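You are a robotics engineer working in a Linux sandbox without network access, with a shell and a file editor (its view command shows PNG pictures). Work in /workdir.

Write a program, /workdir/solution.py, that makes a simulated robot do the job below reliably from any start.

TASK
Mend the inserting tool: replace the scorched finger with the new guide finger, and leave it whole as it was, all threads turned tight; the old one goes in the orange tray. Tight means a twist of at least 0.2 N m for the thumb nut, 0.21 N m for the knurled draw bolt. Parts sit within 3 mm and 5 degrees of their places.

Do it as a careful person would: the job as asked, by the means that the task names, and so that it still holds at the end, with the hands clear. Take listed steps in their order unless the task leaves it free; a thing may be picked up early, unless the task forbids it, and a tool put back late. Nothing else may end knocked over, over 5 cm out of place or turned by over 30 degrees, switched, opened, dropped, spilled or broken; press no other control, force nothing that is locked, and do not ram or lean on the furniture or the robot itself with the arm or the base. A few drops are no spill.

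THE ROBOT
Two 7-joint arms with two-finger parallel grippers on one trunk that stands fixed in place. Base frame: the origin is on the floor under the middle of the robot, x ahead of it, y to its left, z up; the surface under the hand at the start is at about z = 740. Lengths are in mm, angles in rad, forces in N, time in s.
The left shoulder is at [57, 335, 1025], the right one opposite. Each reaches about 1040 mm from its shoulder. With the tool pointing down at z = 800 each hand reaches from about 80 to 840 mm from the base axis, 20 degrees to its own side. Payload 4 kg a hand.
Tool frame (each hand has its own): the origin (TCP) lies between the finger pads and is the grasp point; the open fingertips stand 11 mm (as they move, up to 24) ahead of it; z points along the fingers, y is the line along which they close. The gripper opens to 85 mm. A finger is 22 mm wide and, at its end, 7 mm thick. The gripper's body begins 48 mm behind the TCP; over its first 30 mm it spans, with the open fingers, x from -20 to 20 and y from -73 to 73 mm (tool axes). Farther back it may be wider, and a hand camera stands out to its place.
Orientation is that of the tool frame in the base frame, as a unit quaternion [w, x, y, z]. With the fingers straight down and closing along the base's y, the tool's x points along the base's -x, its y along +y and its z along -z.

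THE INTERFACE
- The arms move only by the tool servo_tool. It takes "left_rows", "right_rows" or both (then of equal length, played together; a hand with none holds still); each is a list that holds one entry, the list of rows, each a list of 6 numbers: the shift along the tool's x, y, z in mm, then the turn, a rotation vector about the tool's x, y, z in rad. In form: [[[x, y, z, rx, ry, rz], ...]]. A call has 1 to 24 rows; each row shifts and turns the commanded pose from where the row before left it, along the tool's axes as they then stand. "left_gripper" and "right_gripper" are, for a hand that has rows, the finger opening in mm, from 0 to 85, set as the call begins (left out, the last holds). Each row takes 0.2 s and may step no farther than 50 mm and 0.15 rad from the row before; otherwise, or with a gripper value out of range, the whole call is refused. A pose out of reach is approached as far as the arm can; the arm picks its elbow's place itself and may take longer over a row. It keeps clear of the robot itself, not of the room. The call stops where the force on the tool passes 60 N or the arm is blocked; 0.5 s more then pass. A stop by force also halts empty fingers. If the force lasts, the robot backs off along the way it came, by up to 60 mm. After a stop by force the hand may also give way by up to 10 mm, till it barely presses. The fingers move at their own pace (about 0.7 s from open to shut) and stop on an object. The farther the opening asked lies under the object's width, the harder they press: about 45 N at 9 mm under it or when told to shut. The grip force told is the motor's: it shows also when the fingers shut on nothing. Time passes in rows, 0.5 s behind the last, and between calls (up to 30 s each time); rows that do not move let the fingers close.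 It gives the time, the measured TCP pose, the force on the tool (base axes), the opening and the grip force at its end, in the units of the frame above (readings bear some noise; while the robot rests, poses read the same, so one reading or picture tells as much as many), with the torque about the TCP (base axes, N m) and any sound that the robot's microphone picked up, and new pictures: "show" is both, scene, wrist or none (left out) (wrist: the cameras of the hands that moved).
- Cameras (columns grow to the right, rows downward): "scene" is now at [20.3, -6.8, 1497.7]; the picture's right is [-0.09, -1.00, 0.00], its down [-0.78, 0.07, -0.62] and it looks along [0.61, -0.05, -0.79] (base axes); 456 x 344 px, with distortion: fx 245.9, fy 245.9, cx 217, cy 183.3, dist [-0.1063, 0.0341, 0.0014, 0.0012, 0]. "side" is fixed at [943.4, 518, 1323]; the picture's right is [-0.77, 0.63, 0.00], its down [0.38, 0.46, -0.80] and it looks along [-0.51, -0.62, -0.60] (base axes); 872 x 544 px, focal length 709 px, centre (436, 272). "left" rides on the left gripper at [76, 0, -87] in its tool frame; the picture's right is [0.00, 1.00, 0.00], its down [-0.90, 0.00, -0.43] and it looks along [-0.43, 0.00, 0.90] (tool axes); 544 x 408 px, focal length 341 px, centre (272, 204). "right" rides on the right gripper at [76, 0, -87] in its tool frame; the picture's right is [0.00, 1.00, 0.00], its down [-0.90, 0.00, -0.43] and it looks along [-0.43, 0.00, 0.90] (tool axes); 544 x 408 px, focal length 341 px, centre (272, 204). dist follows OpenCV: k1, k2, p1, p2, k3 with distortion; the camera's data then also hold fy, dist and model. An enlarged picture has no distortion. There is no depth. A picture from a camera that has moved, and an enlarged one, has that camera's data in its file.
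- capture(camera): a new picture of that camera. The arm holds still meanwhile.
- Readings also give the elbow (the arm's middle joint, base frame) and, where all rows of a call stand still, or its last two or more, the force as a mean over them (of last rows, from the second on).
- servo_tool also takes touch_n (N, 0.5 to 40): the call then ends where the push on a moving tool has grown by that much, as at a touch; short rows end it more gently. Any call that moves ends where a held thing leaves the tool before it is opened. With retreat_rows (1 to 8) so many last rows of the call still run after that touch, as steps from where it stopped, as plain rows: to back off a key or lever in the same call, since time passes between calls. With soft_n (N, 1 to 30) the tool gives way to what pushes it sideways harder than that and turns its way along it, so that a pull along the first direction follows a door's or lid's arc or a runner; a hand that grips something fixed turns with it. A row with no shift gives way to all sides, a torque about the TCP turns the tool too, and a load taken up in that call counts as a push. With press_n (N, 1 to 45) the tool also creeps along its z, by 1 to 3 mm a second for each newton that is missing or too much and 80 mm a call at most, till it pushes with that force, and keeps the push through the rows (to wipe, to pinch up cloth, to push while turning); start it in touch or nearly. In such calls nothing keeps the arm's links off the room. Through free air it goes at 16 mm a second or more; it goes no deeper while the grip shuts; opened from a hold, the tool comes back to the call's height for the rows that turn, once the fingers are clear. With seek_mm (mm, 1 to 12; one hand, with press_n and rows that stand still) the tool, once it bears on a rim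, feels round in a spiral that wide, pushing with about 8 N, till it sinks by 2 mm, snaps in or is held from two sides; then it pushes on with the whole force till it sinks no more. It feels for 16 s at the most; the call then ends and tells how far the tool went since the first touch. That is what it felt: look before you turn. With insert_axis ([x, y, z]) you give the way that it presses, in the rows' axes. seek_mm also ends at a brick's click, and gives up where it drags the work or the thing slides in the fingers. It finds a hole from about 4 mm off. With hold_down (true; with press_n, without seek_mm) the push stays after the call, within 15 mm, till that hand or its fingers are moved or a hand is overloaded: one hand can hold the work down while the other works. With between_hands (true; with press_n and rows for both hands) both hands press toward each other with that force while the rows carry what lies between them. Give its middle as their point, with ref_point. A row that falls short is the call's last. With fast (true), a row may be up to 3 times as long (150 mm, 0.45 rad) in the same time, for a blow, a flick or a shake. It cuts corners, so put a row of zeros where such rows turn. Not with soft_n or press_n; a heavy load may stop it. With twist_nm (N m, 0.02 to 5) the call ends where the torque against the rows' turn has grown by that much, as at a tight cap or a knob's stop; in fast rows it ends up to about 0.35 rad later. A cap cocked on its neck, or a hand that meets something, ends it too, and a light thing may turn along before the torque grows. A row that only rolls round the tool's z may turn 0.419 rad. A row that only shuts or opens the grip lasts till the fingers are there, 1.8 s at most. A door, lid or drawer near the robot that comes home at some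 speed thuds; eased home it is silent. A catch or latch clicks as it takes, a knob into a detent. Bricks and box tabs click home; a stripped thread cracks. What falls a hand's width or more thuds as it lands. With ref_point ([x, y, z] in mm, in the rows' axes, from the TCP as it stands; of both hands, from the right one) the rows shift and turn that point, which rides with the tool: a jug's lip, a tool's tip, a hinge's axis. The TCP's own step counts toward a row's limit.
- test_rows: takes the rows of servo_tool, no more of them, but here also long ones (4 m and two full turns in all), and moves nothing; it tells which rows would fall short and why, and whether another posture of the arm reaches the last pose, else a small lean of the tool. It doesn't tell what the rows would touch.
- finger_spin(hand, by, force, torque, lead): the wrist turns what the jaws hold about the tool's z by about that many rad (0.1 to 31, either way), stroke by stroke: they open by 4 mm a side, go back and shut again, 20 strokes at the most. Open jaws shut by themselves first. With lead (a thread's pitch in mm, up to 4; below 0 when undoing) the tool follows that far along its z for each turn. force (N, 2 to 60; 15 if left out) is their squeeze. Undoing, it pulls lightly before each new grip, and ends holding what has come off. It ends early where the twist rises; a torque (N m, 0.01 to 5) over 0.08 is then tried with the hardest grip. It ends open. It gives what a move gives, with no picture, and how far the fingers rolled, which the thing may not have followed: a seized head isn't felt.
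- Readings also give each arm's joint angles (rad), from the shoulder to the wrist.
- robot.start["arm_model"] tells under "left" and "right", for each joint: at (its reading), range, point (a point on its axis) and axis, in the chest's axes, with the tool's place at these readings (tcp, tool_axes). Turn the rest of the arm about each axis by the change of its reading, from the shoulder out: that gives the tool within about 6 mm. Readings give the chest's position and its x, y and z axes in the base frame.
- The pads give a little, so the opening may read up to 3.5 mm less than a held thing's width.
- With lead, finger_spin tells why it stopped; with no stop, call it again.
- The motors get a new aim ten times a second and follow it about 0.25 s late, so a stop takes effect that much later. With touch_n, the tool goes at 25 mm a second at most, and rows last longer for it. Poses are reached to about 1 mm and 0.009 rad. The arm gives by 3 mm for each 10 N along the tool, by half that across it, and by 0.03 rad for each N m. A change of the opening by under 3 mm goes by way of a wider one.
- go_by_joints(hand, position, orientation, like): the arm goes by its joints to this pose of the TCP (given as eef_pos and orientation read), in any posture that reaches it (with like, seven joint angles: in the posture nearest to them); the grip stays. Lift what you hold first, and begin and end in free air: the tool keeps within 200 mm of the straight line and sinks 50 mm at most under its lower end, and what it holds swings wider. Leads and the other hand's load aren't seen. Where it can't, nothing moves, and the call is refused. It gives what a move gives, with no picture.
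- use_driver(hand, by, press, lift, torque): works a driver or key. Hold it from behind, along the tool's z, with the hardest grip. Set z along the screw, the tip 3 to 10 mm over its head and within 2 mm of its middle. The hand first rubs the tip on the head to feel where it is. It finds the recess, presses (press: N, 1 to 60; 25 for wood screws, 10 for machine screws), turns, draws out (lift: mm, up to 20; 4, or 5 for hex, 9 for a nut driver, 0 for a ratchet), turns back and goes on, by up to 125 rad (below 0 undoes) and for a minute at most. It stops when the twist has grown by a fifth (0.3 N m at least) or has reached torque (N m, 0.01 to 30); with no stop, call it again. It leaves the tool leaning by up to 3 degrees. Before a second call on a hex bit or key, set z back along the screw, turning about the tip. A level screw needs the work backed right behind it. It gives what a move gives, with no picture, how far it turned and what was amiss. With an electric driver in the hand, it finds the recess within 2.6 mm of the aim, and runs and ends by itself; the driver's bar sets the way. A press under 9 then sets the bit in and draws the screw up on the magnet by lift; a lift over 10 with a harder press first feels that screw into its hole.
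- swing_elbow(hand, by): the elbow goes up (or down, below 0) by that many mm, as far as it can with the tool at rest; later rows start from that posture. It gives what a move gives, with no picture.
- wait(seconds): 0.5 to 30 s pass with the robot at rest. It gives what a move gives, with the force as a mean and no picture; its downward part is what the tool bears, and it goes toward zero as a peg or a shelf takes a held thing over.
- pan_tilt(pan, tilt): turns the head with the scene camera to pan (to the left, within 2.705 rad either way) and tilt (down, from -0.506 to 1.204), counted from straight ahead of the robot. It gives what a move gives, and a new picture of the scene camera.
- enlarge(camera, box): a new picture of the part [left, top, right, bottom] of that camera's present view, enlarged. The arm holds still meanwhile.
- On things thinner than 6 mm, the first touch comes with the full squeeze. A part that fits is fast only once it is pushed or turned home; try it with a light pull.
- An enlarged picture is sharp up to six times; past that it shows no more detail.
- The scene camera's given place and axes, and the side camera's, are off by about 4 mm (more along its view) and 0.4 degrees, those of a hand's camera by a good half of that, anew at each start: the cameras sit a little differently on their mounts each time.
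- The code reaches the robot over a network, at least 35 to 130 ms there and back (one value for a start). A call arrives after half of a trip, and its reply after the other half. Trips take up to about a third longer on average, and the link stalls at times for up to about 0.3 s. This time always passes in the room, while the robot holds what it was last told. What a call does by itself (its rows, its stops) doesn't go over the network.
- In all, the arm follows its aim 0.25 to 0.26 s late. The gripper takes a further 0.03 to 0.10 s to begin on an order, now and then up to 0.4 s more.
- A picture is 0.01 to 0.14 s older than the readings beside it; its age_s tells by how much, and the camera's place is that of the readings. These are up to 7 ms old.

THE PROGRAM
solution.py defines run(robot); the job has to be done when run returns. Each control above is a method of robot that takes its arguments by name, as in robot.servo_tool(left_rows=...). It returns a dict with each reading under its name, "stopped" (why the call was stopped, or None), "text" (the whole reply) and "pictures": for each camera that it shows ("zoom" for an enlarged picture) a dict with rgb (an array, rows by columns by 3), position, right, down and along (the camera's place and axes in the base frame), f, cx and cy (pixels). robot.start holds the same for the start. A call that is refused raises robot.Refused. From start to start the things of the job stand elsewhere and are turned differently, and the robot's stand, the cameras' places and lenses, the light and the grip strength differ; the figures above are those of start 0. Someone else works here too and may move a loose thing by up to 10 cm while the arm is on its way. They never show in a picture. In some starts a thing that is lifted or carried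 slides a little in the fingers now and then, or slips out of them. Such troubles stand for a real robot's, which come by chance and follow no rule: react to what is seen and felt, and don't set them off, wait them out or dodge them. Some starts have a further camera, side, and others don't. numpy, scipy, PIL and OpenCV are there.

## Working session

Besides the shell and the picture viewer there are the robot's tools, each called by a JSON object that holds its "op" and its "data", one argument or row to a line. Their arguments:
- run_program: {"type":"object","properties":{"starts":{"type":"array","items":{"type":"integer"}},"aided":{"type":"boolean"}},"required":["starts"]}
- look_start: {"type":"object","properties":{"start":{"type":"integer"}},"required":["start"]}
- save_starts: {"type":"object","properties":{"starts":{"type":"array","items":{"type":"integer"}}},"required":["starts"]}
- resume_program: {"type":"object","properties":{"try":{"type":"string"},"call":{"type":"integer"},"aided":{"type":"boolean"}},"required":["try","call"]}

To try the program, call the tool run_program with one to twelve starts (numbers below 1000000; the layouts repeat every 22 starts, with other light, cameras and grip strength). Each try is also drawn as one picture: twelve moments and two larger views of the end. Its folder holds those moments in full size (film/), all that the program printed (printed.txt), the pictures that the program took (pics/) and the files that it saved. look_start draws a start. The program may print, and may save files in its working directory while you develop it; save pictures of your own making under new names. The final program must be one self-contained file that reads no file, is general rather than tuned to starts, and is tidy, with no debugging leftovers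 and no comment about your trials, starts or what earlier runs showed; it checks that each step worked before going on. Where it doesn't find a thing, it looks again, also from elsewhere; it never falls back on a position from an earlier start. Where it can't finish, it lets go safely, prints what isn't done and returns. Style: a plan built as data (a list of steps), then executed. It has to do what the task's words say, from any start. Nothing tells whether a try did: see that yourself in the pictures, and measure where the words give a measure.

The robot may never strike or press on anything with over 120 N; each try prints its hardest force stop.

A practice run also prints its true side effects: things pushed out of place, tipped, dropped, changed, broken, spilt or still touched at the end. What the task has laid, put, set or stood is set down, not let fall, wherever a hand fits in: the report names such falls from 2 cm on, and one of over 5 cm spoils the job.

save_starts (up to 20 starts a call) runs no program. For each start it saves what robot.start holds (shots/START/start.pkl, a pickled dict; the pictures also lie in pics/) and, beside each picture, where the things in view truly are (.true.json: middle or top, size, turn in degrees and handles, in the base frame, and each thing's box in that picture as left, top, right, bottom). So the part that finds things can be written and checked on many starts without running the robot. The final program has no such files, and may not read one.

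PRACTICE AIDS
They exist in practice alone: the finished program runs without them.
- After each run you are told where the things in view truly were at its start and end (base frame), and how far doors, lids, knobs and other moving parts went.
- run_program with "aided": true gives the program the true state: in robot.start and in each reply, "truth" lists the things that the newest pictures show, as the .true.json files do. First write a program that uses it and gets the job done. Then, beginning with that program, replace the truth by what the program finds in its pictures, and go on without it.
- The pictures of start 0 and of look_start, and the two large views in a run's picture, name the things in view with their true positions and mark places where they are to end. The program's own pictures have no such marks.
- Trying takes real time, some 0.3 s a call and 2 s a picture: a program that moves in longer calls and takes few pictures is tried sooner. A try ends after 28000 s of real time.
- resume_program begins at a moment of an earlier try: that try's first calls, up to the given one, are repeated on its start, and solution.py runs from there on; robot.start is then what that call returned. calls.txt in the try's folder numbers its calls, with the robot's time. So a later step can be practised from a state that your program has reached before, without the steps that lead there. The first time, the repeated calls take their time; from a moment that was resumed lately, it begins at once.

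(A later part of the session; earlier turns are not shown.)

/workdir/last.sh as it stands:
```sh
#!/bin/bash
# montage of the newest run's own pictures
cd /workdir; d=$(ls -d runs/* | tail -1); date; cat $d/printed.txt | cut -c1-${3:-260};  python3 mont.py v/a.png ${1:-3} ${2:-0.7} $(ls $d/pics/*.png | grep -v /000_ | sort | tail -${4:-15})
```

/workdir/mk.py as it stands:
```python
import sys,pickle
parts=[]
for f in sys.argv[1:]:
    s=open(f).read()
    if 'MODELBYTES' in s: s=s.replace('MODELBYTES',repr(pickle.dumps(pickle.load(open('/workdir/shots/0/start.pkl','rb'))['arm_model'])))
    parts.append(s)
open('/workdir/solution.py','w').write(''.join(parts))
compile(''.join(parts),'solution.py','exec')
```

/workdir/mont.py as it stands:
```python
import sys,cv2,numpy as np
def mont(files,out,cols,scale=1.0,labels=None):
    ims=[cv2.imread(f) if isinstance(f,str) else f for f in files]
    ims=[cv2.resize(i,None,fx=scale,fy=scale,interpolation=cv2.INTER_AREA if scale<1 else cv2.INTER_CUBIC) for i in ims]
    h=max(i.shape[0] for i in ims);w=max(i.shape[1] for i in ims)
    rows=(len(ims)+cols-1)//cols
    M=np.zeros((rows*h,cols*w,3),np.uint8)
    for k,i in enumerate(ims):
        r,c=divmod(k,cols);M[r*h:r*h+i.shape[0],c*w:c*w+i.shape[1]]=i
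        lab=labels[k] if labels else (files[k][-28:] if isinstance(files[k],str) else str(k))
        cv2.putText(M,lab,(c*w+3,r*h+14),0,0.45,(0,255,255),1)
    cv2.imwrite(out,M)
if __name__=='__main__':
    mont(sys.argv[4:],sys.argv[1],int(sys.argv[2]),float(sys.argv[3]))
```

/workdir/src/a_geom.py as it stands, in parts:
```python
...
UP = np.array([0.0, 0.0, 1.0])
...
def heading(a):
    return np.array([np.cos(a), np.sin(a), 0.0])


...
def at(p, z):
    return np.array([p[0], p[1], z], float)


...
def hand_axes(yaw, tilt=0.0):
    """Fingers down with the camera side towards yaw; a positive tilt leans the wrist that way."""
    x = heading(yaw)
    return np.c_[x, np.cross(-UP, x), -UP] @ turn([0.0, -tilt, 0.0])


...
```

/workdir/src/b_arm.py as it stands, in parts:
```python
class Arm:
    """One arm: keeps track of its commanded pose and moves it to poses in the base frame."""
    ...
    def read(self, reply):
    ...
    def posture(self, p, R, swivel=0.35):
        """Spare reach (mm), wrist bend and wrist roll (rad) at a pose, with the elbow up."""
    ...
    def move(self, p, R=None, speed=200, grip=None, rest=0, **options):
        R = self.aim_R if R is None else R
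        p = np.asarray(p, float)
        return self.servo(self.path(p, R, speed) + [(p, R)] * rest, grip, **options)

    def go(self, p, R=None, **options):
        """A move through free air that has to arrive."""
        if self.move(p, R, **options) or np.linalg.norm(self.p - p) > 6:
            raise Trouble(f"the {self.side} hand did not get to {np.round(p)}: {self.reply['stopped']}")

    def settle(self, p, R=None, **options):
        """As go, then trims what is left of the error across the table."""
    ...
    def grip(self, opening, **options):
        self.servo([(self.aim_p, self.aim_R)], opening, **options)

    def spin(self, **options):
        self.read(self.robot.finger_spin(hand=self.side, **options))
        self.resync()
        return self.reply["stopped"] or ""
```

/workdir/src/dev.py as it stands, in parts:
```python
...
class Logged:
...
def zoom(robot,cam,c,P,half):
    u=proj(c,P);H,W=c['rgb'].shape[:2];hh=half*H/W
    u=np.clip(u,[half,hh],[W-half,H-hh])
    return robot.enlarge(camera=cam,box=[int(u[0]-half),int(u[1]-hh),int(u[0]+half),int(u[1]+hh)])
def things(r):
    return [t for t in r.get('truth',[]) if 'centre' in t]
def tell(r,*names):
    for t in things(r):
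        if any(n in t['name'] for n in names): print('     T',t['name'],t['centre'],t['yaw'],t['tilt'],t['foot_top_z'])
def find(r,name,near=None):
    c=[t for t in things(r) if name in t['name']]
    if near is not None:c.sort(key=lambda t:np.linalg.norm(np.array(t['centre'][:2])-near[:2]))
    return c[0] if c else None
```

View /workdir/v/a.png

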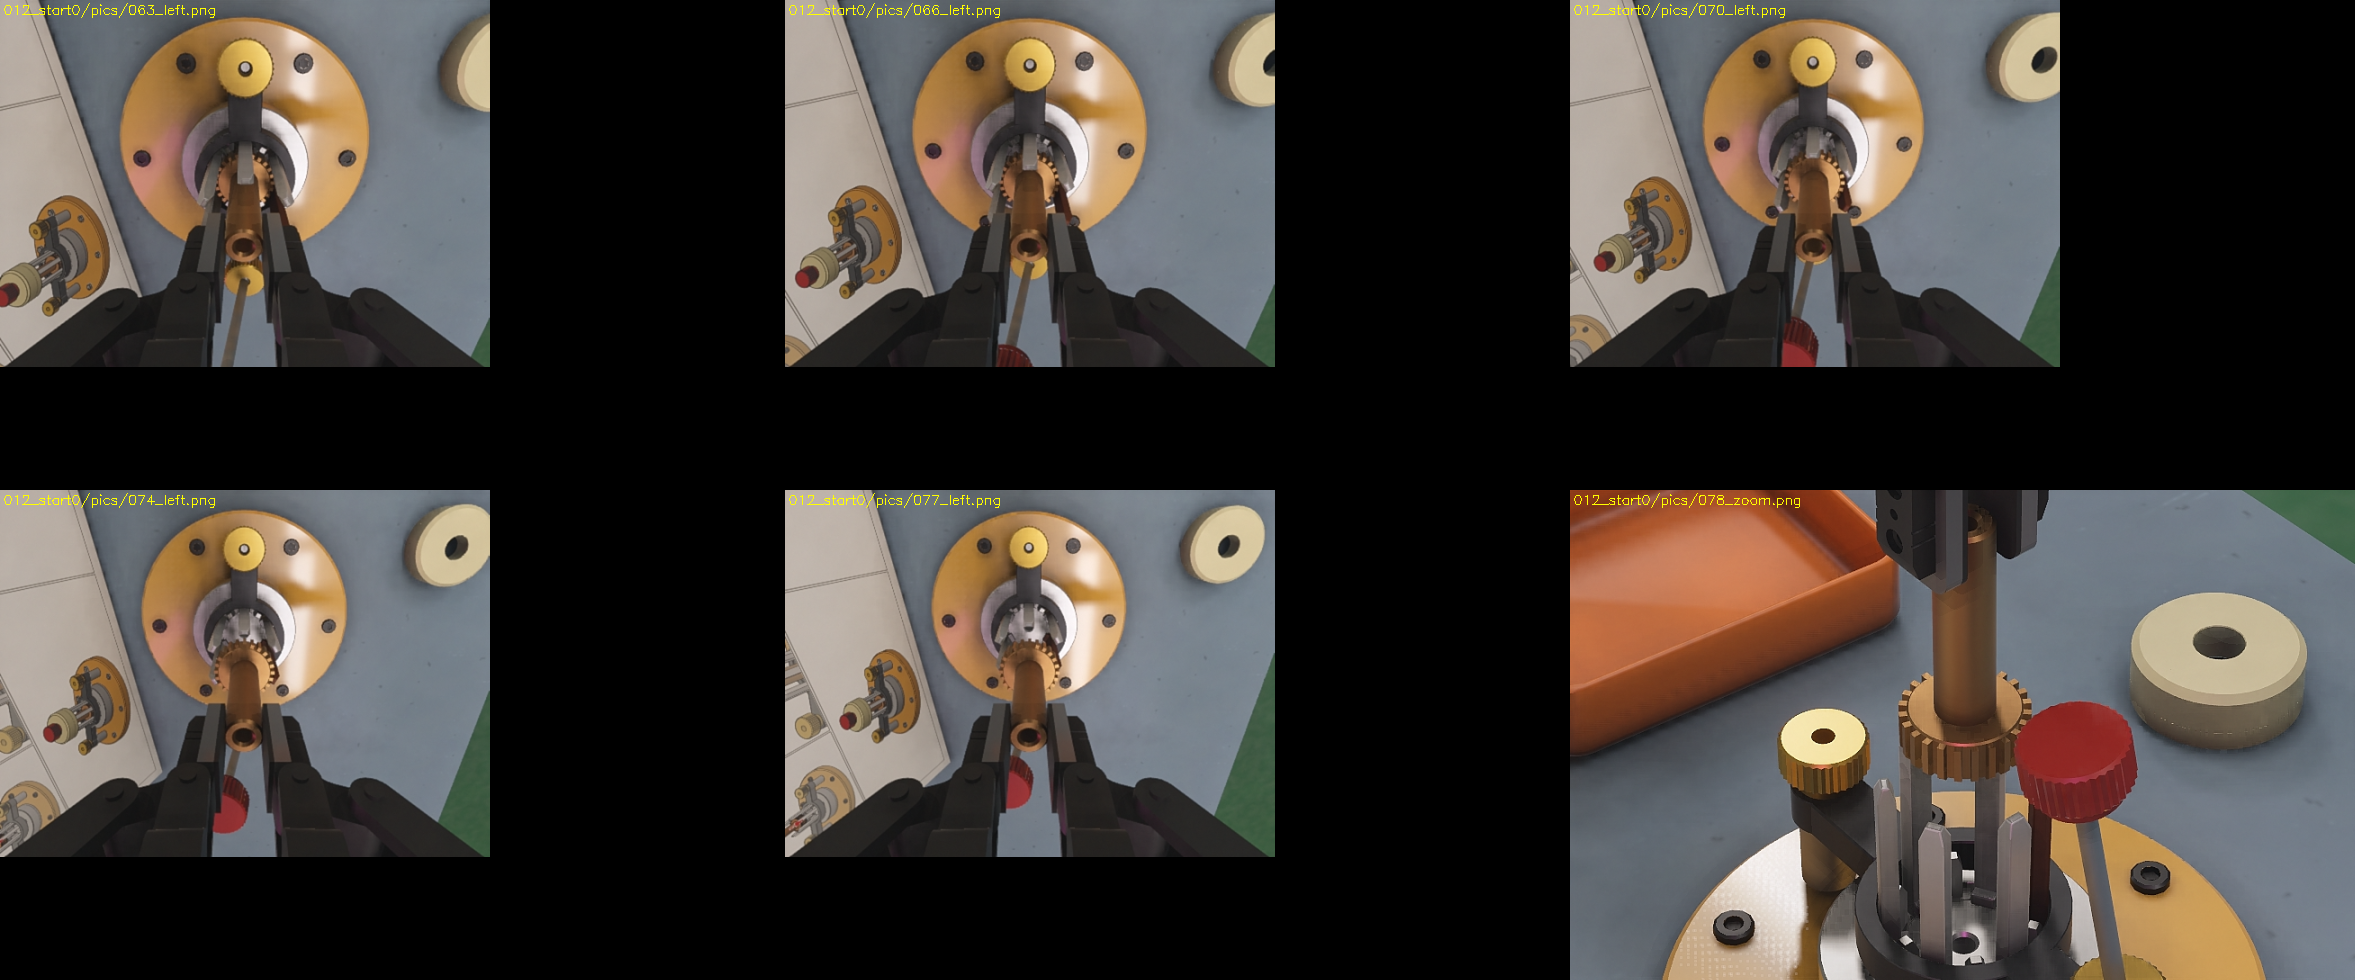

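View /workdir/shots/0/pics/000_side.png

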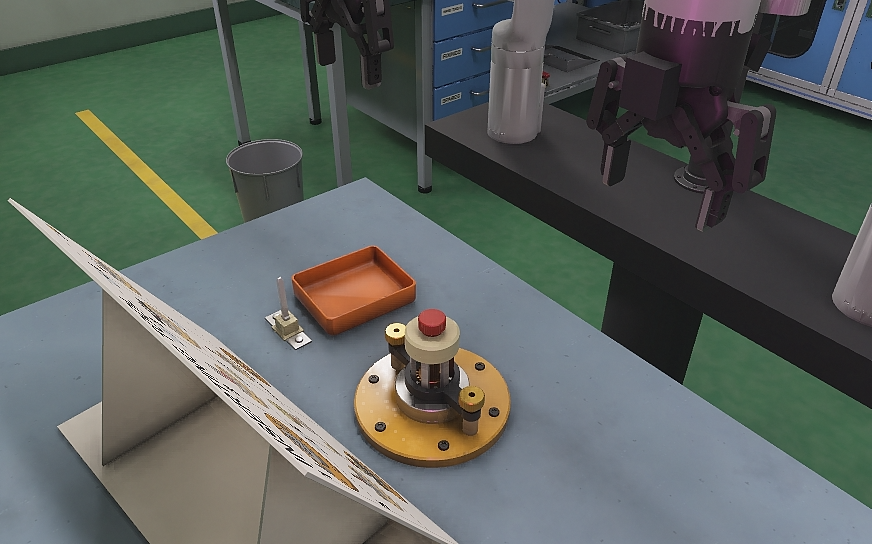

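```bash
cd /workdir; cat > e8.py <<'E'
def run(robot):
    robot=Logged(robot);L=Arm(robot,'left');side=robot.capture(camera='side')['pictures']['side']
    C=np.array([605,100,0.]);d=np.radians
    zoom(robot,'side',side,[665,-110,785],50)
    L.grip(44);L.go(at(C,930))
    tell(L.reply,'bolt')
    yaw=d(-25)
    R=hand_axes(yaw,d(-55))
    z=find(L.reply,'bolt')['foot_top_z'][1]
    tip=at(C,z-7)+heading(yaw)*6
    p=tip-R[:,2]*24
    print(L.posture(p,R))
    L.go(p-R[:,2]*40,R);L.settle(p,R,show='wrist');L.grip(0)
    tell(zoom(robot,'side',side,at(C,850),120),'bolt')
    head=R.T@(at(C,z-8.5)-L.p)
    L.go(p+UP*90,R,speed=80,show='wrist')
    tell(L.reply,'bolt')
    R2=hand_axes(d(-90),d(27))
    P=np.array([470,-10,754.5])
    q=P-R2@head
    print(L.posture(q,R2))
    L.go(q+UP*190,R2);L.go(q+UP*10,R2)
    L.move(q-UP*5,touch_n=3,speed=25)
    tell(L.reply,'bolt')
    L.grip(44);tell(L.reply,'bolt')
    L.go(L.aim_p+UP*70,show='wrist');tell(L.reply,'bolt')
    for i in range(3): tell(robot.wait(seconds=3),'bolt')
    zoom(robot,'side',side,P,120)
    R=hand_axes(d(-25))
    L.go(at(L.p,910),R);L.go(at(C,900),R,grip=72)
    L.settle(at(C,852));L.grip(0);L.go(at(C,890),speed=80)
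    P=np.array([470,150,0.])
    L.go(at(P,890));L.go(at(P,775));L.move(at(P,750),touch_n=4,speed=25);L.grip(72);L.go(at(P,900))
    L.go(at(C,900),grip=26);L.settle(at(C,852));L.grip(0);L.go(at(C,920),speed=80)
    P=np.array([500,230,0.])
    L.go(at(P,920));L.go(at(P,825));L.move(at(P,800),touch_n=4,speed=25);tell(L.reply,'strip');L.grip(30);L.go(at(P,900),show='wrist')
    tell(L.reply,'strip','cap','bolt')
    robot.capture(camera='side')
E
python3 mk.py src/a_geom.py src/b_arm.py src/dev.py e8.py
```

```text
(no output)
```

{"op": "resume_program", "data": {
  "try": "runs/007_start0",
  "call": 13,
  "aided": true
}}

```text
start 0: the program crashed; ended at 166 s after 12 calls; force stops 0; side effects: it bolt is still touched; picture: runs/016_start0/film.png
truly, at the start (base frame, mm): guide finger middle [605.0, 80.0, 797.0], turned -90.0 degrees; guide finger middle [622.0, 90.0, 797.0], turned -30.0 degrees; guide finger middle [622.0, 110.0, 797.0], turned 30.0 degrees; guide finger middle [605.0, 120.0, 797.0], turned 90.0 degrees; guide finger middle [665.0, -110.0, 783.0], turned -90.0 degrees; guide finger middle [588.0, 90.0, 797.0], turned -150.0 degrees; clamp ring middle [605.0, 100.0, 784.0], turned -90.0 degrees; bronze stripper middle [605.0, 100.0, 814.0], turned -90.0 degrees; guide cap middle [605.0, 100.0, 839.0], turned -90.0 degrees; thumb nut middle [605.0, 162.0, 798.0], turned -90.0 degrees; thumb nut middle [605.0, 38.0, 799.0], turned -90.0 degrees; knurled draw bolt middle [605.0, 100.0, 818.0], turned -90.0 degrees; scorched finger middle [588.0, 110.0, 797.0], turned 150.0 degrees; orange tray top [564.0, -111.0, 744.0], turned -5.0 degrees; orange tray middle [564.0, -111.0, 755.0], turned -5.0 degrees; inserting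 tool leaflet middle [814.0, 70.0, 873.0], turned -83.0 degrees
truly, at the end (base frame, mm): guide finger middle [605.0, 80.0, 797.0], turned -90.0 degrees; guide finger middle [622.0, 90.0, 797.0], turned -30.0 degrees; guide finger middle [622.0, 110.0, 797.0], turned 30.0 degrees; guide finger middle [605.0, 120.0, 797.0], turned 90.0 degrees; guide finger middle [665.0, -110.0, 783.0], turned -90.0 degrees; guide finger middle [587.0, 90.0, 797.0], turned -150.0 degrees; clamp ring middle [605.0, 100.0, 784.0], turned -90.0 degrees; bronze stripper middle [605.0, 100.0, 814.0], turned -91.0 degrees; guide cap middle [605.0, 100.0, 839.0], turned -90.0 degrees; thumb nut middle [605.0, 162.0, 798.0], turned -90.0 degrees; thumb nut middle [605.0, 38.0, 799.0], turned -90.0 degrees; knurled draw bolt middle [497.0, 58.0, 931.0], turned 9.0 degrees; scorched finger middle [587.0, 110.0, 797.0], turned 150.0 degrees; orange tray top [564.0, -111.0, 744.0], turned -5.0 degrees; orange tray middle [564.0, -111.0, 755.0], turned -5.0 degrees; inserting tool leaflet middle [814.0, 70.0, 873.0], turned -83.0 degrees
4.6 0.0 j7 -2.88 el [ 310  128 1297]
  #4 [151.5] servo l rows=2: p [605.2  99.7 930.7] lean [0.2 0.3] yaw 160.3 F [ 0.1  0.2 -0.6] T [-0.01, -0.02, 0.0] op 44.6 0.0 j7 -2.904 el [ 303  133 1313]
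     T knurled draw bolt [605.0, 100.0, 822.0] 53.0 0 [774.0, 871.0]
(np.float64(409.01047707488635), np.float64(0.7587521602591415), np.float64(-2.6516315837745306))
  #5 [156.9] servo l rows=24: p [564.7 117.8 902. ] lean [ 41.4 -19.2] yaw -12.7 F [-0.5  0.  -0.4] T [0.0, 0.0, -0.01] op 44.6 0.1 j7 -0.305 el [ 246  237 1388]
  #6 [157.7] servo l rows=1: p [563.  119.  901.2] lean [ 42.5 -19.8] yaw -24.8 F [-0.1  0.2 -0.2] T [0.03, 0.0, 0.02] op 44.6 0.1 j7 -0.195 el [ 254  225 1383]
  #7 [159.0] servo l rows=3 show=wrist: p [592.3 106.9 877.7] lean [ 42.5 -19.8] yaw -24.5 F [-0.2  0.   0.8] T [-0.01, 0.0, 0.02] op 44.6 0.0 j7 -0.206 el [ 284  210 1359]
  #8 [160.0] servo l rows=2: p [592.1 106.1 877.6] lean [ 42.5 -19.8] yaw -24.5 F [-1.2 -0.1 -0.1] T [0.01, 0.04, 0.01] op 44.6 0.1 j7 -0.206 el [ 285  211 1361]
  #9 [161.3] servo l rows=1 gripper=0.0: p [591.9 106.4 877.4] lean [ 42.7 -19.8] yaw -24.7 F [-0.2 -0.1  0.2] T [0.0, 0.02, -0.05] op 27.5 45.3 j7 -0.201 el [ 287  208 1357]
  #10 enlarge side [312, 255, 552, 405]
     T knurled draw bolt [605.0, 100.0, 822.0] 53.0 0 [774.0, 871.0]
  #11 [163.3] servo l rows=6 show=wrist: p [592.6 105.4 968.5] lean [ 42.7 -19.8] yaw -24.7 F [ 0.4 -0.1 -0.3] T [0.02, 0.02, -0.04] op 27.5 44.7 j7 -0.257 el [ 205  257 1414]
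     T knurled draw bolt [606.0, 99.0, 913.0] 53.0 0 [864.0, 962.0]
(np.float64(93.22830644726616), np.float64(1.4766801677483938), np.float64(0.40488627690955403))
  #12 [166.3] servo l rows=14: p [498.9  11.6 964.8] lean [11.9 14.7] yaw -72.6 F [ 1.3 12.7  0.7] T [-1.64, -0.01, 0.22] op 27.5 44.4 j7 0.508 el [ 206  126 1361] left hand out of reach, approached as far as the arm can: row 12 (row 12: the arm would meet the other arm; short by 13.0 mm and 0
Traceback (most recent call last):
  File "solution.py", line 247, in run
    L.go(q+UP*190,R2);L.go(q+UP*10,R2)
    ~~~~^^^^^^^^^^^^^
  File "solution.py", line 167, in go
    raise Trouble(f"the {self.side} hand did not get to {np.round(p)}: {self.reply['stopped']}")
<run_path>.Trouble: the left hand did not get to [470. -23. 961.]: None
```

```bash
cd /workdir; python3 - <<'E'
s=open('e8.py').read()
s=s.replace("    C=np.array([605,100,0.]);d=np.radians\n","    C=np.array([605,100,0.]);d=np.radians\n    Rt=Arm(robot,'right');print(Rt.p);Rt.go(np.array([330,-480,1080.]),hand_axes(d(-30)))\n")
open('e8.py','w').write(s)
E
python3 mk.py src/a_geom.py src/b_arm.py src/dev.py e8.py
```

```text
(no output)
```

{"op": "resume_program", "data": {
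  "try": "runs/007_start0",
  "call": 13,
  "aided": true
}}

```text
start 0: the program crashed; ended at 210 s after 36 calls; force stops 0; side effects: it finger is still touched; it finger is still touched; picture: runs/017_start0/film.png
truly, at the start (base frame, mm): guide finger middle [605.0, 80.0, 797.0], turned -90.0 degrees; guide finger middle [622.0, 90.0, 797.0], turned -30.0 degrees; guide finger middle [622.0, 110.0, 797.0], turned 30.0 degrees; guide finger middle [605.0, 120.0, 797.0], turned 90.0 degrees; guide finger middle [665.0, -110.0, 783.0], turned -90.0 degrees; guide finger middle [588.0, 90.0, 797.0], turned -150.0 degrees; clamp ring middle [605.0, 100.0, 784.0], turned -90.0 degrees; bronze stripper middle [605.0, 100.0, 814.0], turned -90.0 degrees; guide cap middle [605.0, 100.0, 839.0], turned -90.0 degrees; thumb nut middle [605.0, 162.0, 798.0], turned -90.0 degrees; thumb nut middle [605.0, 38.0, 799.0], turned -90.0 degrees; knurled draw bolt middle [605.0, 100.0, 818.0], turned -90.0 degrees; scorched finger middle [588.0, 110.0, 797.0], turned 150.0 degrees; orange tray top [564.0, -111.0, 744.0], turned -5.0 degrees; orange tray middle [564.0, -111.0, 755.0], turned -5.0 degrees; inserting tool leaflet middle [814.0, 70.0, 873.0], turned -83.0 degrees
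truly, at the end (base frame, mm): guide finger middle [605.0, 80.0, 797.0], turned -90.0 degrees; guide finger middle [622.0, 90.0, 797.0], turned -30.0 degrees; guide finger middle [623.0, 110.0, 797.0], turned 30.0 degrees; guide finger middle [605.0, 120.0, 797.0], turned 90.0 degrees; guide finger middle [665.0, -110.0, 783.0], turned -90.0 degrees; guide finger middle [587.0, 90.0, 797.0], turned -150.0 degrees; clamp ring middle [605.0, 100.0, 784.0], turned -90.0 degrees; bronze stripper middle [605.0, 100.0, 814.0], turned -91.0 degrees; guide cap middle [470.0, 151.0, 750.0], turned -90.0 degrees; thumb nut middle [605.0, 162.0, 798.0], turned -90.0 degrees; thumb nut middle [605.0, 38.0, 799.0], turned -90.0 degrees; knurled draw bolt middle [471.0, 30.0, 749.0], turned -2.0 degrees; scorched finger middle [587.0, 110.0, 797.0], turned 150.0 degrees; orange tray top [564.0, -111.0, 744.0], turned -5.0 degrees; inserting tool leaflet middle [814.0, 70.0, 873.0], turned -83.0 degrees; orange tray middle [564.0, -111.0, 755.0], turned -5.0 degrees
6.8] servo l rows=2: p [605.3  99.6 851.7] lean [ 0. -0.] yaw -24.8 F [ 0.9 -0.3 -0.1] T [0.02, 0.01, 0.01] op 72.0 0.0 j7 0.206 el [ 332  172 1303]
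  #28 [198.5] servo l rows=1 gripper=0.0: p [605.5 100.1 852.8] lean [0.  0.1] yaw -24.8 F [-0.2  0.2  1.2] T [0.06, -0.04, 0.0] op 55.3 44.1 j7 0.204 el [ 332  172 1303]
  #29 [199.7] servo l rows=3: p [603.1 100.2 891.8] lean [0.  0.1] yaw -24.8 F [-0.4 -0.2 -0.7] T [0.03, 0.0, 0.01] op 55.3 44.5 j7 0.192 el [ 321  177 1321]
  #30 [201.1] servo l rows=4: p [468.8 149.3 889. ] lean [ 0.2 -0. ] yaw -24.8 F [1.3 0.2 0. ] T [0.02, 0.04, -0.05] op 55.3 44.0 j7 0.194 el [ 228  216 1393]
  #31 [202.4] servo l rows=3: p [471.3 149.8 771.6] lean [0.  0.1] yaw -24.9 F [-0.2 -0.5 -0.7] T [0.01, 0.01, 0.0] op 55.3 44.5 j7 0.283 el [ 297  181 1340]
  #32 [203.8] servo l rows=5 touch_n=4: p [470.3 150.5 764. ] lean [0.  0.1] yaw -24.9 F [0.  0.1 0.3] T [0.02, 0.01, -0.01] op 55.3 44.2 j7 0.286 el [ 303  181 1336] stopped in row 4 (left hand): the force on the tool changed by as much as was asked; the commanded pose now lies on the row's line
  #33 [204.8] servo l rows=1 gripper=72.0: p [470.4 150.5 764. ] lean [0.  0.1] yaw -24.9 F [-0.1 -0.  -0.1] T [0.0, -0.01, -0.02] op 72.9 0.1 j7 0.286 el [ 303  181 1336]
  #34 [206.4] servo l rows=4: p [468.7 150.2 899.1] lean [0.1 0.1] yaw -24.9 F [ 0.1 -0.3 -1.1] T [-0.02, 0.0, 0.03] op 72.9 0.0 j7 0.19 el [ 226  219 1395]
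  #35 [208.6] servo l rows=4 gripper=26.0: p [605.3  99.4 900.9] lean [0.2 0.1] yaw -25.0 F [-0.2  0.2  0.1] T [0.01, -0.04, 0.01] op 26.2 0.0 j7 0.187 el [ 317  180 1319]
  #36 [209.8] servo l rows=3: p [605.5  97.9 859.4] lean [ 0.5 -0.2] yaw -25.0 F [-2.2  0.8  9.8] T [-0.02, -0.03, 0.0] op 26.2 0.1 j7 0.195 el [ 330  172 1310]
Traceback (most recent call last):
  File "solution.py", line 260, in run
    L.go(at(C,900),grip=26);L.settle(at(C,852));L.grip(0);L.go(at(C,920),speed=80)
                            ~~~~~~~~^^^^^^^^^^^
  File "solution.py", line 172, in settle
    self.go(p, R, rest=1, **options)
    ~~~~~~~^^^^^^^^^^^^^^^^^^^^^^^^^
  File "solution.py", line 167, in go
    raise Trouble(f"the {self.side} hand did not get to {np.round(p)}: {self.reply['stopped']}")
<run_path>.Trouble: the left hand did not get to [605. 100. 852.]: None
```

```bash
cd /workdir; ./last.sh 3 0.8 200 | head -40
```

```text
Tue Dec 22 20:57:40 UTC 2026
  #1 capture side None
[ 521.4 -152.2 1031.1]
  #2 [154.8] servo r rows=24: p [ 350.8 -443.3 1074.4] lean [0.2 0.1] yaw -6.8 F [-0.3  0.3 -0.4] T [0.0, -0.02, 0.0] op 85.2 0.1 j7 0.262 el [  61 -337 1445]
  #3 [156.0] servo r rows=3: p [ 330.1 -481.5 1080.3] lean [0.1 0.2] yaw -29.9 F [ 0.   0.6 -1. ] T [0.03, -0.02, 0.01] op 85.2 0.1 j7 -0.002 el [  58 -335 1448]
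  #4 enlarge side [233, 271, 333, 333]
  #5 [157.2] servo l rows=1 gripper=44.0: p [605.5 100.4 887.2] lean [0.1 0.3] yaw 160.3 F [-0.2 -0.2 -0.1] T [-0.02, 0.0, 0.0] op 44.3 0.1 j7 -2.88 el [ 307  130 1298]
  #6 [158.2] servo l rows=2: p [603.9 100.6 928.7] lean [0.2 0.3] yaw 160.3 F [ 0.7  0.  -0.4] T [-0.03, -0.01, 0.0] op 44.3 0.0 j7 -2.902 el [ 300  135 1311]
     T knurled draw bolt [605.0, 100.0, 822.0] 53.0 0 [774.0, 871.0]
(np.float64(409.01047707488635), np.float64(0.7587521602591415), np.float64(-2.6516315837745306))
  #7 [163.6] servo l rows=24: p [565.3 117.8 902.4] lean [ 41.6 -19.2] yaw -12.5 F [-0.2  0.1  0.6] T [-0.02, -0.02, 0.01] op 44.3 0.0 j7 -0.302 el [ 249  235 1388]
  #8 [164.4] servo l rows=1: p [563.7 118.7 901.7] lean [ 42.6 -19.8] yaw -24.6 F [ 0.1  0.3 -0.6] T [-0.05, -0.01, 0.0] op 44.3 0.0 j7 -0.194 el [ 258  226 1381]
  #9 [165.4] servo l rows=2 show=wrist: p [593.5 107.  877.8] lean [ 42.6 -19.8] yaw -24.4 F [-0.1  0.  -0.2] T [-0.01, -0.02, 0.01] op 44.3 0.0 j7 -0.225 el [ 284  205 1358]
  #10 [166.5] servo l rows=2: p [592.1 105.1 877.8] lean [ 42.6 -19.5] yaw -25.1 F [-0.2  0.3 -0.1] T [-0.04, -0.01, 0.01] op 44.3 0.1 j7 -0.215 el [ 282  201 1360]
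  #11 [167.5] servo l rows=2: p [592.3 106.1 877.7] lean [ 42.6 -19.5] yaw -25.1 F [-0.5 -0.6 -0.1] T [-0.01, -0.01, -0.01] op 44.3 0.0 j7 -0.216 el [ 285  208 1357]
  #12 [168.7] servo l rows=1 gripper=0.0: p [592.2 106.  877.8] lean [ 42.6 -19.5] yaw -25.1 F [-0.   0.1  0.2] T [-0.01, 0.01, -0.03] op 27.4 44.8 j7 -0.216 el [ 285  208 1357]
  #13 enlarge side [312, 255, 552, 405]
     T knurled draw bolt [605.0, 100.0, 822.0] 53.0 0 [774.0, 871.0]
  #14 [170.7] servo l rows=6 show=wrist: p [592.1 107.4 968.6] lean [ 42.5 -20. ] yaw -25.4 F [0.1 0.4 0.1] T [0.02, -0.02, 0.04] op 27.4 44.7 j7 -0.267 el [ 204  259 1412]
     T knurled draw bolt [605.0, 101.0, 913.0] 52.0 0 [864.0, 961.0]
(np.float64(93.04032989795598), np.float64(1.4767674867561338), np.float64(0.40443646900957614))
  #15 [174.1] servo l rows=14: p [469.4 -24.1 961.7] lean [ 0.1 25.9] yaw -90.2 F [-0.1  0.2  0.9] T [0.02, -0.02, -0.01] op 27.4 44.7 j7 0.78 el [ 257   67 1285]
  #16 [175.7] servo l rows=5: p [470.7 -25.  782.1] lean [ 0.2 25.8] yaw -90.1 F [-0.9  0.4 -0.5] T [-0.04, 0.03, 0.0] op 27.4 44.5 j7 0.672 el [ 285   30 1220]
  #17 [177.4] servo l rows=4 touch_n=3: p [470.7 -24.  770.3] lean [ 0.1 26.2] yaw -90.0 F [0.3 0.2 0.6] T [-0.02, -0.01, -0.03] op 27.4 45.0 j7 0.663 el [ 284   26 1212] stopped in row 4 (left hand):
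     T knurled draw bolt [471.0, 30.0, 749.0] -2.0 83 [726.0, 772.0]
  #18 [178.4] servo l rows=1 gripper=44.0: p [470.6 -23.8 770.3] lean [ 0.  25.9] yaw -90.1 F [-0.1 -0.2  0.2] T [-0.03, 0.01, 0.03] op 44.2 0.1 j7 0.665 el [ 284   28 1213]
     T knurled draw bolt [471.0, 30.0, 749.0] -2.0 82 [726.0, 772.0]
  #19 [179.4] servo l rows=2 show=wrist: p [470.4 -23.7 839.1] lean [ 0.1 25.8] yaw -90.2 F [-0.4  0.7 -0.5] T [0.0, -0.02, -0.01] op 44.2 0.0 j7 0.693 el [ 273   45 1248]
     T knurled draw bolt [471.0, 30.0, 749.0] -2.0 82 [726.0, 772.0]
  #20 [183.0] wait r seconds=3: p [ 329.7 -481.1 1080.1] lean [-0.1  0.1] yaw -29.7 F [-0.   0.1 -0. ] T [0.02, 0.03, -0.04] op 85.2 0.1 j7 -0.002 el [  58 -335 1448]
     T knurled draw bolt [471.0, 30.0, 749.0] -2.0 82 [726.0, 772.0]
  #21 [186.7] wait r seconds=3: p [ 329.7 -481.1 1080.1] lean [-0.1  0.1] yaw -29.7 F [ 0.1 -0.  -0. ] T [-0.03, -0.02, -0.01] op 85.2 0.0 j7 -0.002 el [  58 -335 1448]
     T knurled draw bolt [471.0, 30.0, 749.0] -2.0 82 [726.0, 772.0]
  #22 [190.4] wait r seconds=3: p [ 329.7 -481.1 1080.1] lean [-0.1  0.1] yaw -29.7 F [-0.1 -0.2  0.1] T [0.0, -0.01, -0.02] op 85.2 0.1 j7 -0.002 el [  58 -335 1448]
     T knurled draw bolt [471.0, 30.0, 749.0] -2.0 82 [726.0, 772.0]
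  #23 enlarge side [339, 223, 579, 373]
  #24 [192.9] servo l rows=9: p [470.3 -23.9 909.5] lean [-0.2 -0.1] yaw -24.7 F [ 0.  -0.1  0.6] T [0.01, -0.05, -0.01] op 44.2 0.0 j7 -0.11 el [ 229  129 1354]
  #25 [194.5] servo l rows=5 gripper=72.0: p [605.7 100.7 898.9] lean [-0.  -0.2] yaw -25.0 F [ 0.5 -0.3 -0.2] T [0.02, 0.01, 0.02] op 72.0 0.1 j7 0.187 el [ 321  180 1319]
  #26 [195.7] servo l rows=3: p [604.5 100.9 851.7] lean [ 0. -0.] yaw -24.8 F [0.2 0.1 0.1] T [-0.01, -0.02, -0.02] op 72.0 0.1 j7 0.208 el [ 330  170 1303]
  #27 [196.8] servo l rows=2: p [605.3  99.6 851.7] lean [ 0. -0.] yaw -24.8 F [ 0.9 -0.3 -0.1] T [0.02, 0.01, 0.01] op 72.0 0.0 j7 0.206 el [ 332  172 1303]
```

View /workdir/v/a.png

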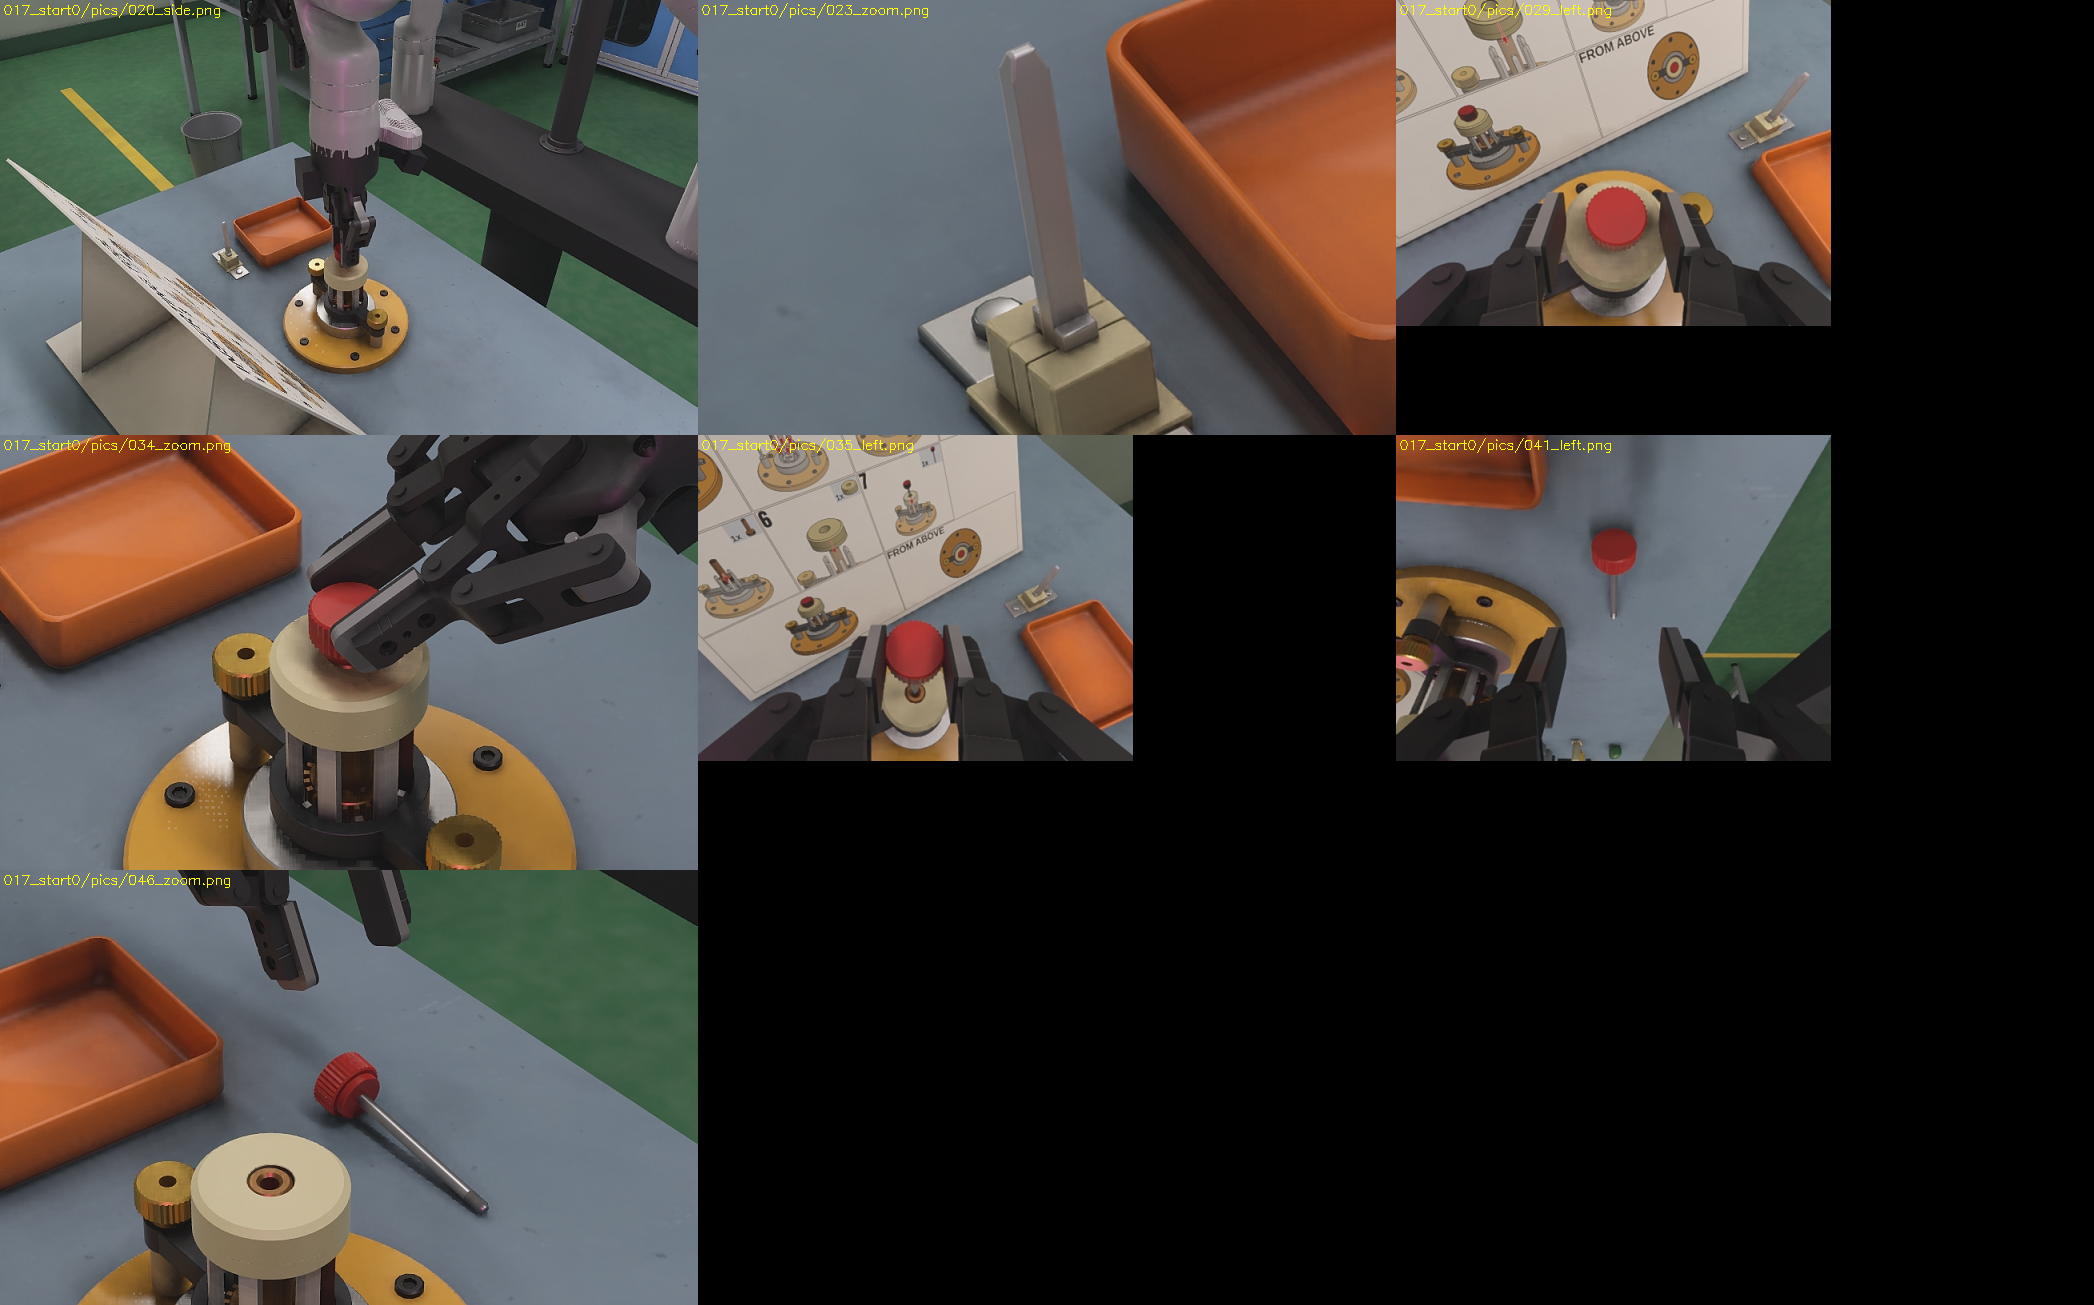

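```bash
cd /workdir; tail -3 runs/017_start0/calls.txt; cat > e9.py <<'E'
def run(robot):
    robot=Logged(robot);L=Arm(robot,'left');side=robot.capture(camera='side')['pictures']['side']
    C=np.array([605,100,0.]);d=np.radians
    R=hand_axes(d(-25))
    L.go(at(C,875),R);L.settle(at(C,862));L.grip(0);L.go(at(C,930),speed=80)
    P=np.array([500,250,0.])
    L.go(at(P,930));L.go(at(P,832));L.move(at(P,810),touch_n=4,speed=25);tell(L.reply,'strip');L.grip(30);L.go(at(P,900),show='wrist')
    tell(L.reply,'strip')
    for N,P in (((605,162),(560,300)),((605,38),(620,270))):
        L.go(at(N,900),R,grip=38,show='wrist');L.settle(at(N,817))
        for i in range(4):
            s=L.spin(by=-31,force=30,lead=-1)
            print([ (t['centre'],t['yaw']) for t in things(L.reply) if 'nut' in t['name']])
            if s:break
        zoom(robot,'side',side,at(N,800),70)
        L.grip(0)
        L.go(at(L.p,890),speed=80,show='wrist');zoom(robot,'side',side,at(N,800),70)
        L.go(at(P,890),R);L.go(at(P,775));L.move(at(P,755),touch_n=4,speed=25);L.grip(40);L.go(at(P,900),show='wrist')
        tell(L.reply,'nut')
E
python3 mk.py src/a_geom.py src/b_arm.py src/dev.py e9.py
```

```text
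47 206.4 s servo_tool
48 208.6 s servo_tool
49 209.8 s servo_tool
```

{"op": "resume_program", "data": {
  "try": "runs/017_start0",
  "call": 48,
  "aided": true
}}

```text
start 0: the program ran to its end; ended at 689 s after 43 calls; force stops 0; side effects: none; picture: runs/018_start0/film.png
truly, at the start (base frame, mm): guide finger middle [605.0, 80.0, 797.0], turned -90.0 degrees; guide finger middle [622.0, 90.0, 797.0], turned -30.0 degrees; guide finger middle [622.0, 110.0, 797.0], turned 30.0 degrees; guide finger middle [605.0, 120.0, 797.0], turned 90.0 degrees; guide finger middle [665.0, -110.0, 783.0], turned -90.0 degrees; guide finger middle [588.0, 90.0, 797.0], turned -150.0 degrees; clamp ring middle [605.0, 100.0, 784.0], turned -90.0 degrees; bronze stripper middle [605.0, 100.0, 814.0], turned -90.0 degrees; guide cap middle [605.0, 100.0, 839.0], turned -90.0 degrees; thumb nut middle [605.0, 162.0, 798.0], turned -90.0 degrees; thumb nut middle [605.0, 38.0, 799.0], turned -90.0 degrees; knurled draw bolt middle [605.0, 100.0, 818.0], turned -90.0 degrees; scorched finger middle [588.0, 110.0, 797.0], turned 150.0 degrees; orange tray top [564.0, -111.0, 744.0], turned -5.0 degrees; orange tray middle [564.0, -111.0, 755.0], turned -5.0 degrees; inserting tool leaflet middle [814.0, 70.0, 873.0], turned -83.0 degrees
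truly, at the end (base frame, mm): guide finger middle [605.0, 80.0, 797.0], turned -90.0 degrees; guide finger middle [622.0, 90.0, 797.0], turned -30.0 degrees; guide finger middle [622.0, 110.0, 797.0], turned 30.0 degrees; guide finger middle [605.0, 120.0, 797.0], turned 90.0 degrees; guide finger middle [665.0, -110.0, 783.0], turned -90.0 degrees; guide finger middle [588.0, 90.0, 797.0], turned -150.0 degrees; clamp ring middle [605.0, 100.0, 784.0], turned -90.0 degrees; bronze stripper middle [501.0, 251.0, 776.0], turned -91.0 degrees; guide cap middle [470.0, 151.0, 750.0], turned -90.0 degrees; thumb nut middle [560.0, 299.0, 748.0], turned -99.0 degrees; thumb nut middle [621.0, 271.0, 748.0], turned -98.0 degrees; knurled draw bolt middle [471.0, 30.0, 749.0], turned -2.0 degrees; scorched finger middle [588.0, 110.0, 797.0], turned 150.0 degrees; orange tray top [564.0, -111.0, 744.0], turned -5.0 degrees; inserting tool leaflet middle [814.0, 70.0, 873.0], turned -83.0 degrees; orange tray middle [564.0, -111.0, 755.0], turned -5.0 degrees
lean [0.  0.1] yaw -25.3 F [0.3 0.1 0.5] T [0.01, -0.02, -0.01] op 38.2 0.1 j7 -0.091 el [ 369  184 1273]
  #32 [537.7] finge l by=-31 force=30 lead=-1: p [604.7  38.3 819.3] lean [0. 0.] yaw 154.3 F [ 0.2 -0.1 -0.1] T [-0.01, 0.0, -0.03] op 38.2 0.0 j7 -2.848 el [ 316   90 1251] fingers rolled: -15.708 strokes: 6
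[([560.0, 299.0, 748.0], -99.0), ([605.0, 38.0, 801.0], 89.0)]
  #33 [607.6] finge l by=-31 force=30 lead=-1: p [604.4  38.6 822.6] lean [-0.4 -0.6] yaw 154.2 F [ 0.1  0.2 -0. ] T [0.01, -0.01, 0.0] op 38.2 0.0 j7 -2.845 el [ 318   91 1254] fingers rolled: -12.566 strokes: 5
[([560.0, 299.0, 748.0], -99.0), ([605.0, 38.0, 803.0], 88.0)]
  #34 [675.6] finge l by=-31 force=30 lead=-1: p [604.8  37.8 830.6] lean [-0.1 -0.3] yaw 154.8 F [-1.   0.  -0.4] T [0.0, 0.01, 0.03] op 25.0 44.9 j7 -2.864 el [ 316   92 1255] fingers rolled: -12.566 strokes: 5 stopped: it has come off its thread and is still held
[([560.0, 299.0, 748.0], -99.0), ([605.0, 38.0, 810.0], 82.0)]
  #35 enlarge side [326, 292, 466, 379]
  #36 [676.5] servo l rows=1 gripper=0.0: p [604.8  37.9 830.4] lean [-0.1 -0.3] yaw 154.9 F [ 0.3 -0.2 -0.3] T [0.01, 0.02, -0.01] op 25.0 45.1 j7 -2.864 el [ 320   93 1257]
  #37 [678.0] servo l rows=4 show=wrist: p [605.5  38.5 889.8] lean [-0.  -0.2] yaw 154.9 F [-0.8  0.  -1.1] T [-0.02, -0.03, 0.01] op 25.0 44.9 j7 -2.896 el [ 309  107 1279]
  #38 enlarge side [326, 292, 466, 379]
  #39 [683.4] servo l rows=23: p [620.2 270.7 888.4] lean [ 0.2 -0. ] yaw -25.0 F [ 0.2 -0.1 -1.4] T [-0.04, 0.01, 0.01] op 25.0 45.0 j7 0.274 el [ 344  322 1338]
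  #40 [684.6] servo l rows=3: p [621.2 270.6 775. ] lean [0.2 0.1] yaw -25.0 F [0.5 0.  0.7] T [-0.02, -0.02, -0.01] op 25.0 45.2 j7 0.26 el [ 387  317 1293]
  #41 [686.0] servo l rows=5 touch_n=4: p [620.7 270.7 769. ] lean [0.1 0.1] yaw -25.0 F [ 0.2  0.9 -0.1] T [-0.03, 0.0, -0.03] op 25.0 44.6 j7 0.26 el [ 388  315 1287] stopped in row 4 (left hand): the force on the tool changed by as much as was asked; the commanded pose now lies on the row's line
  #42 [687.0] servo l rows=1 gripper=40.0: p [620.7 270.7 768.9] lean [0.1 0.1] yaw -25.0 F [-0.2  0.2 -0.3] T [0.04, 0.01, -0.01] op 40.4 0.0 j7 0.26 el [ 388  315 1287]
  #43 [688.5] servo l rows=4 show=wrist: p [620.5 269.8 899.5] lean [0.2 0.1] yaw -25.0 F [ 0.5 -0.5 -0.8] T [0.0, 0.02, -0.03] op 40.4 0.0 j7 0.272 el [ 338  323 1338]
     T thumb nut [560.0, 299.0, 748.0] -99.0 0 [740.0, 757.0]
     T thumb nut [621.0, 271.0, 748.0] -98.0 0 [740.0, 757.0]
```

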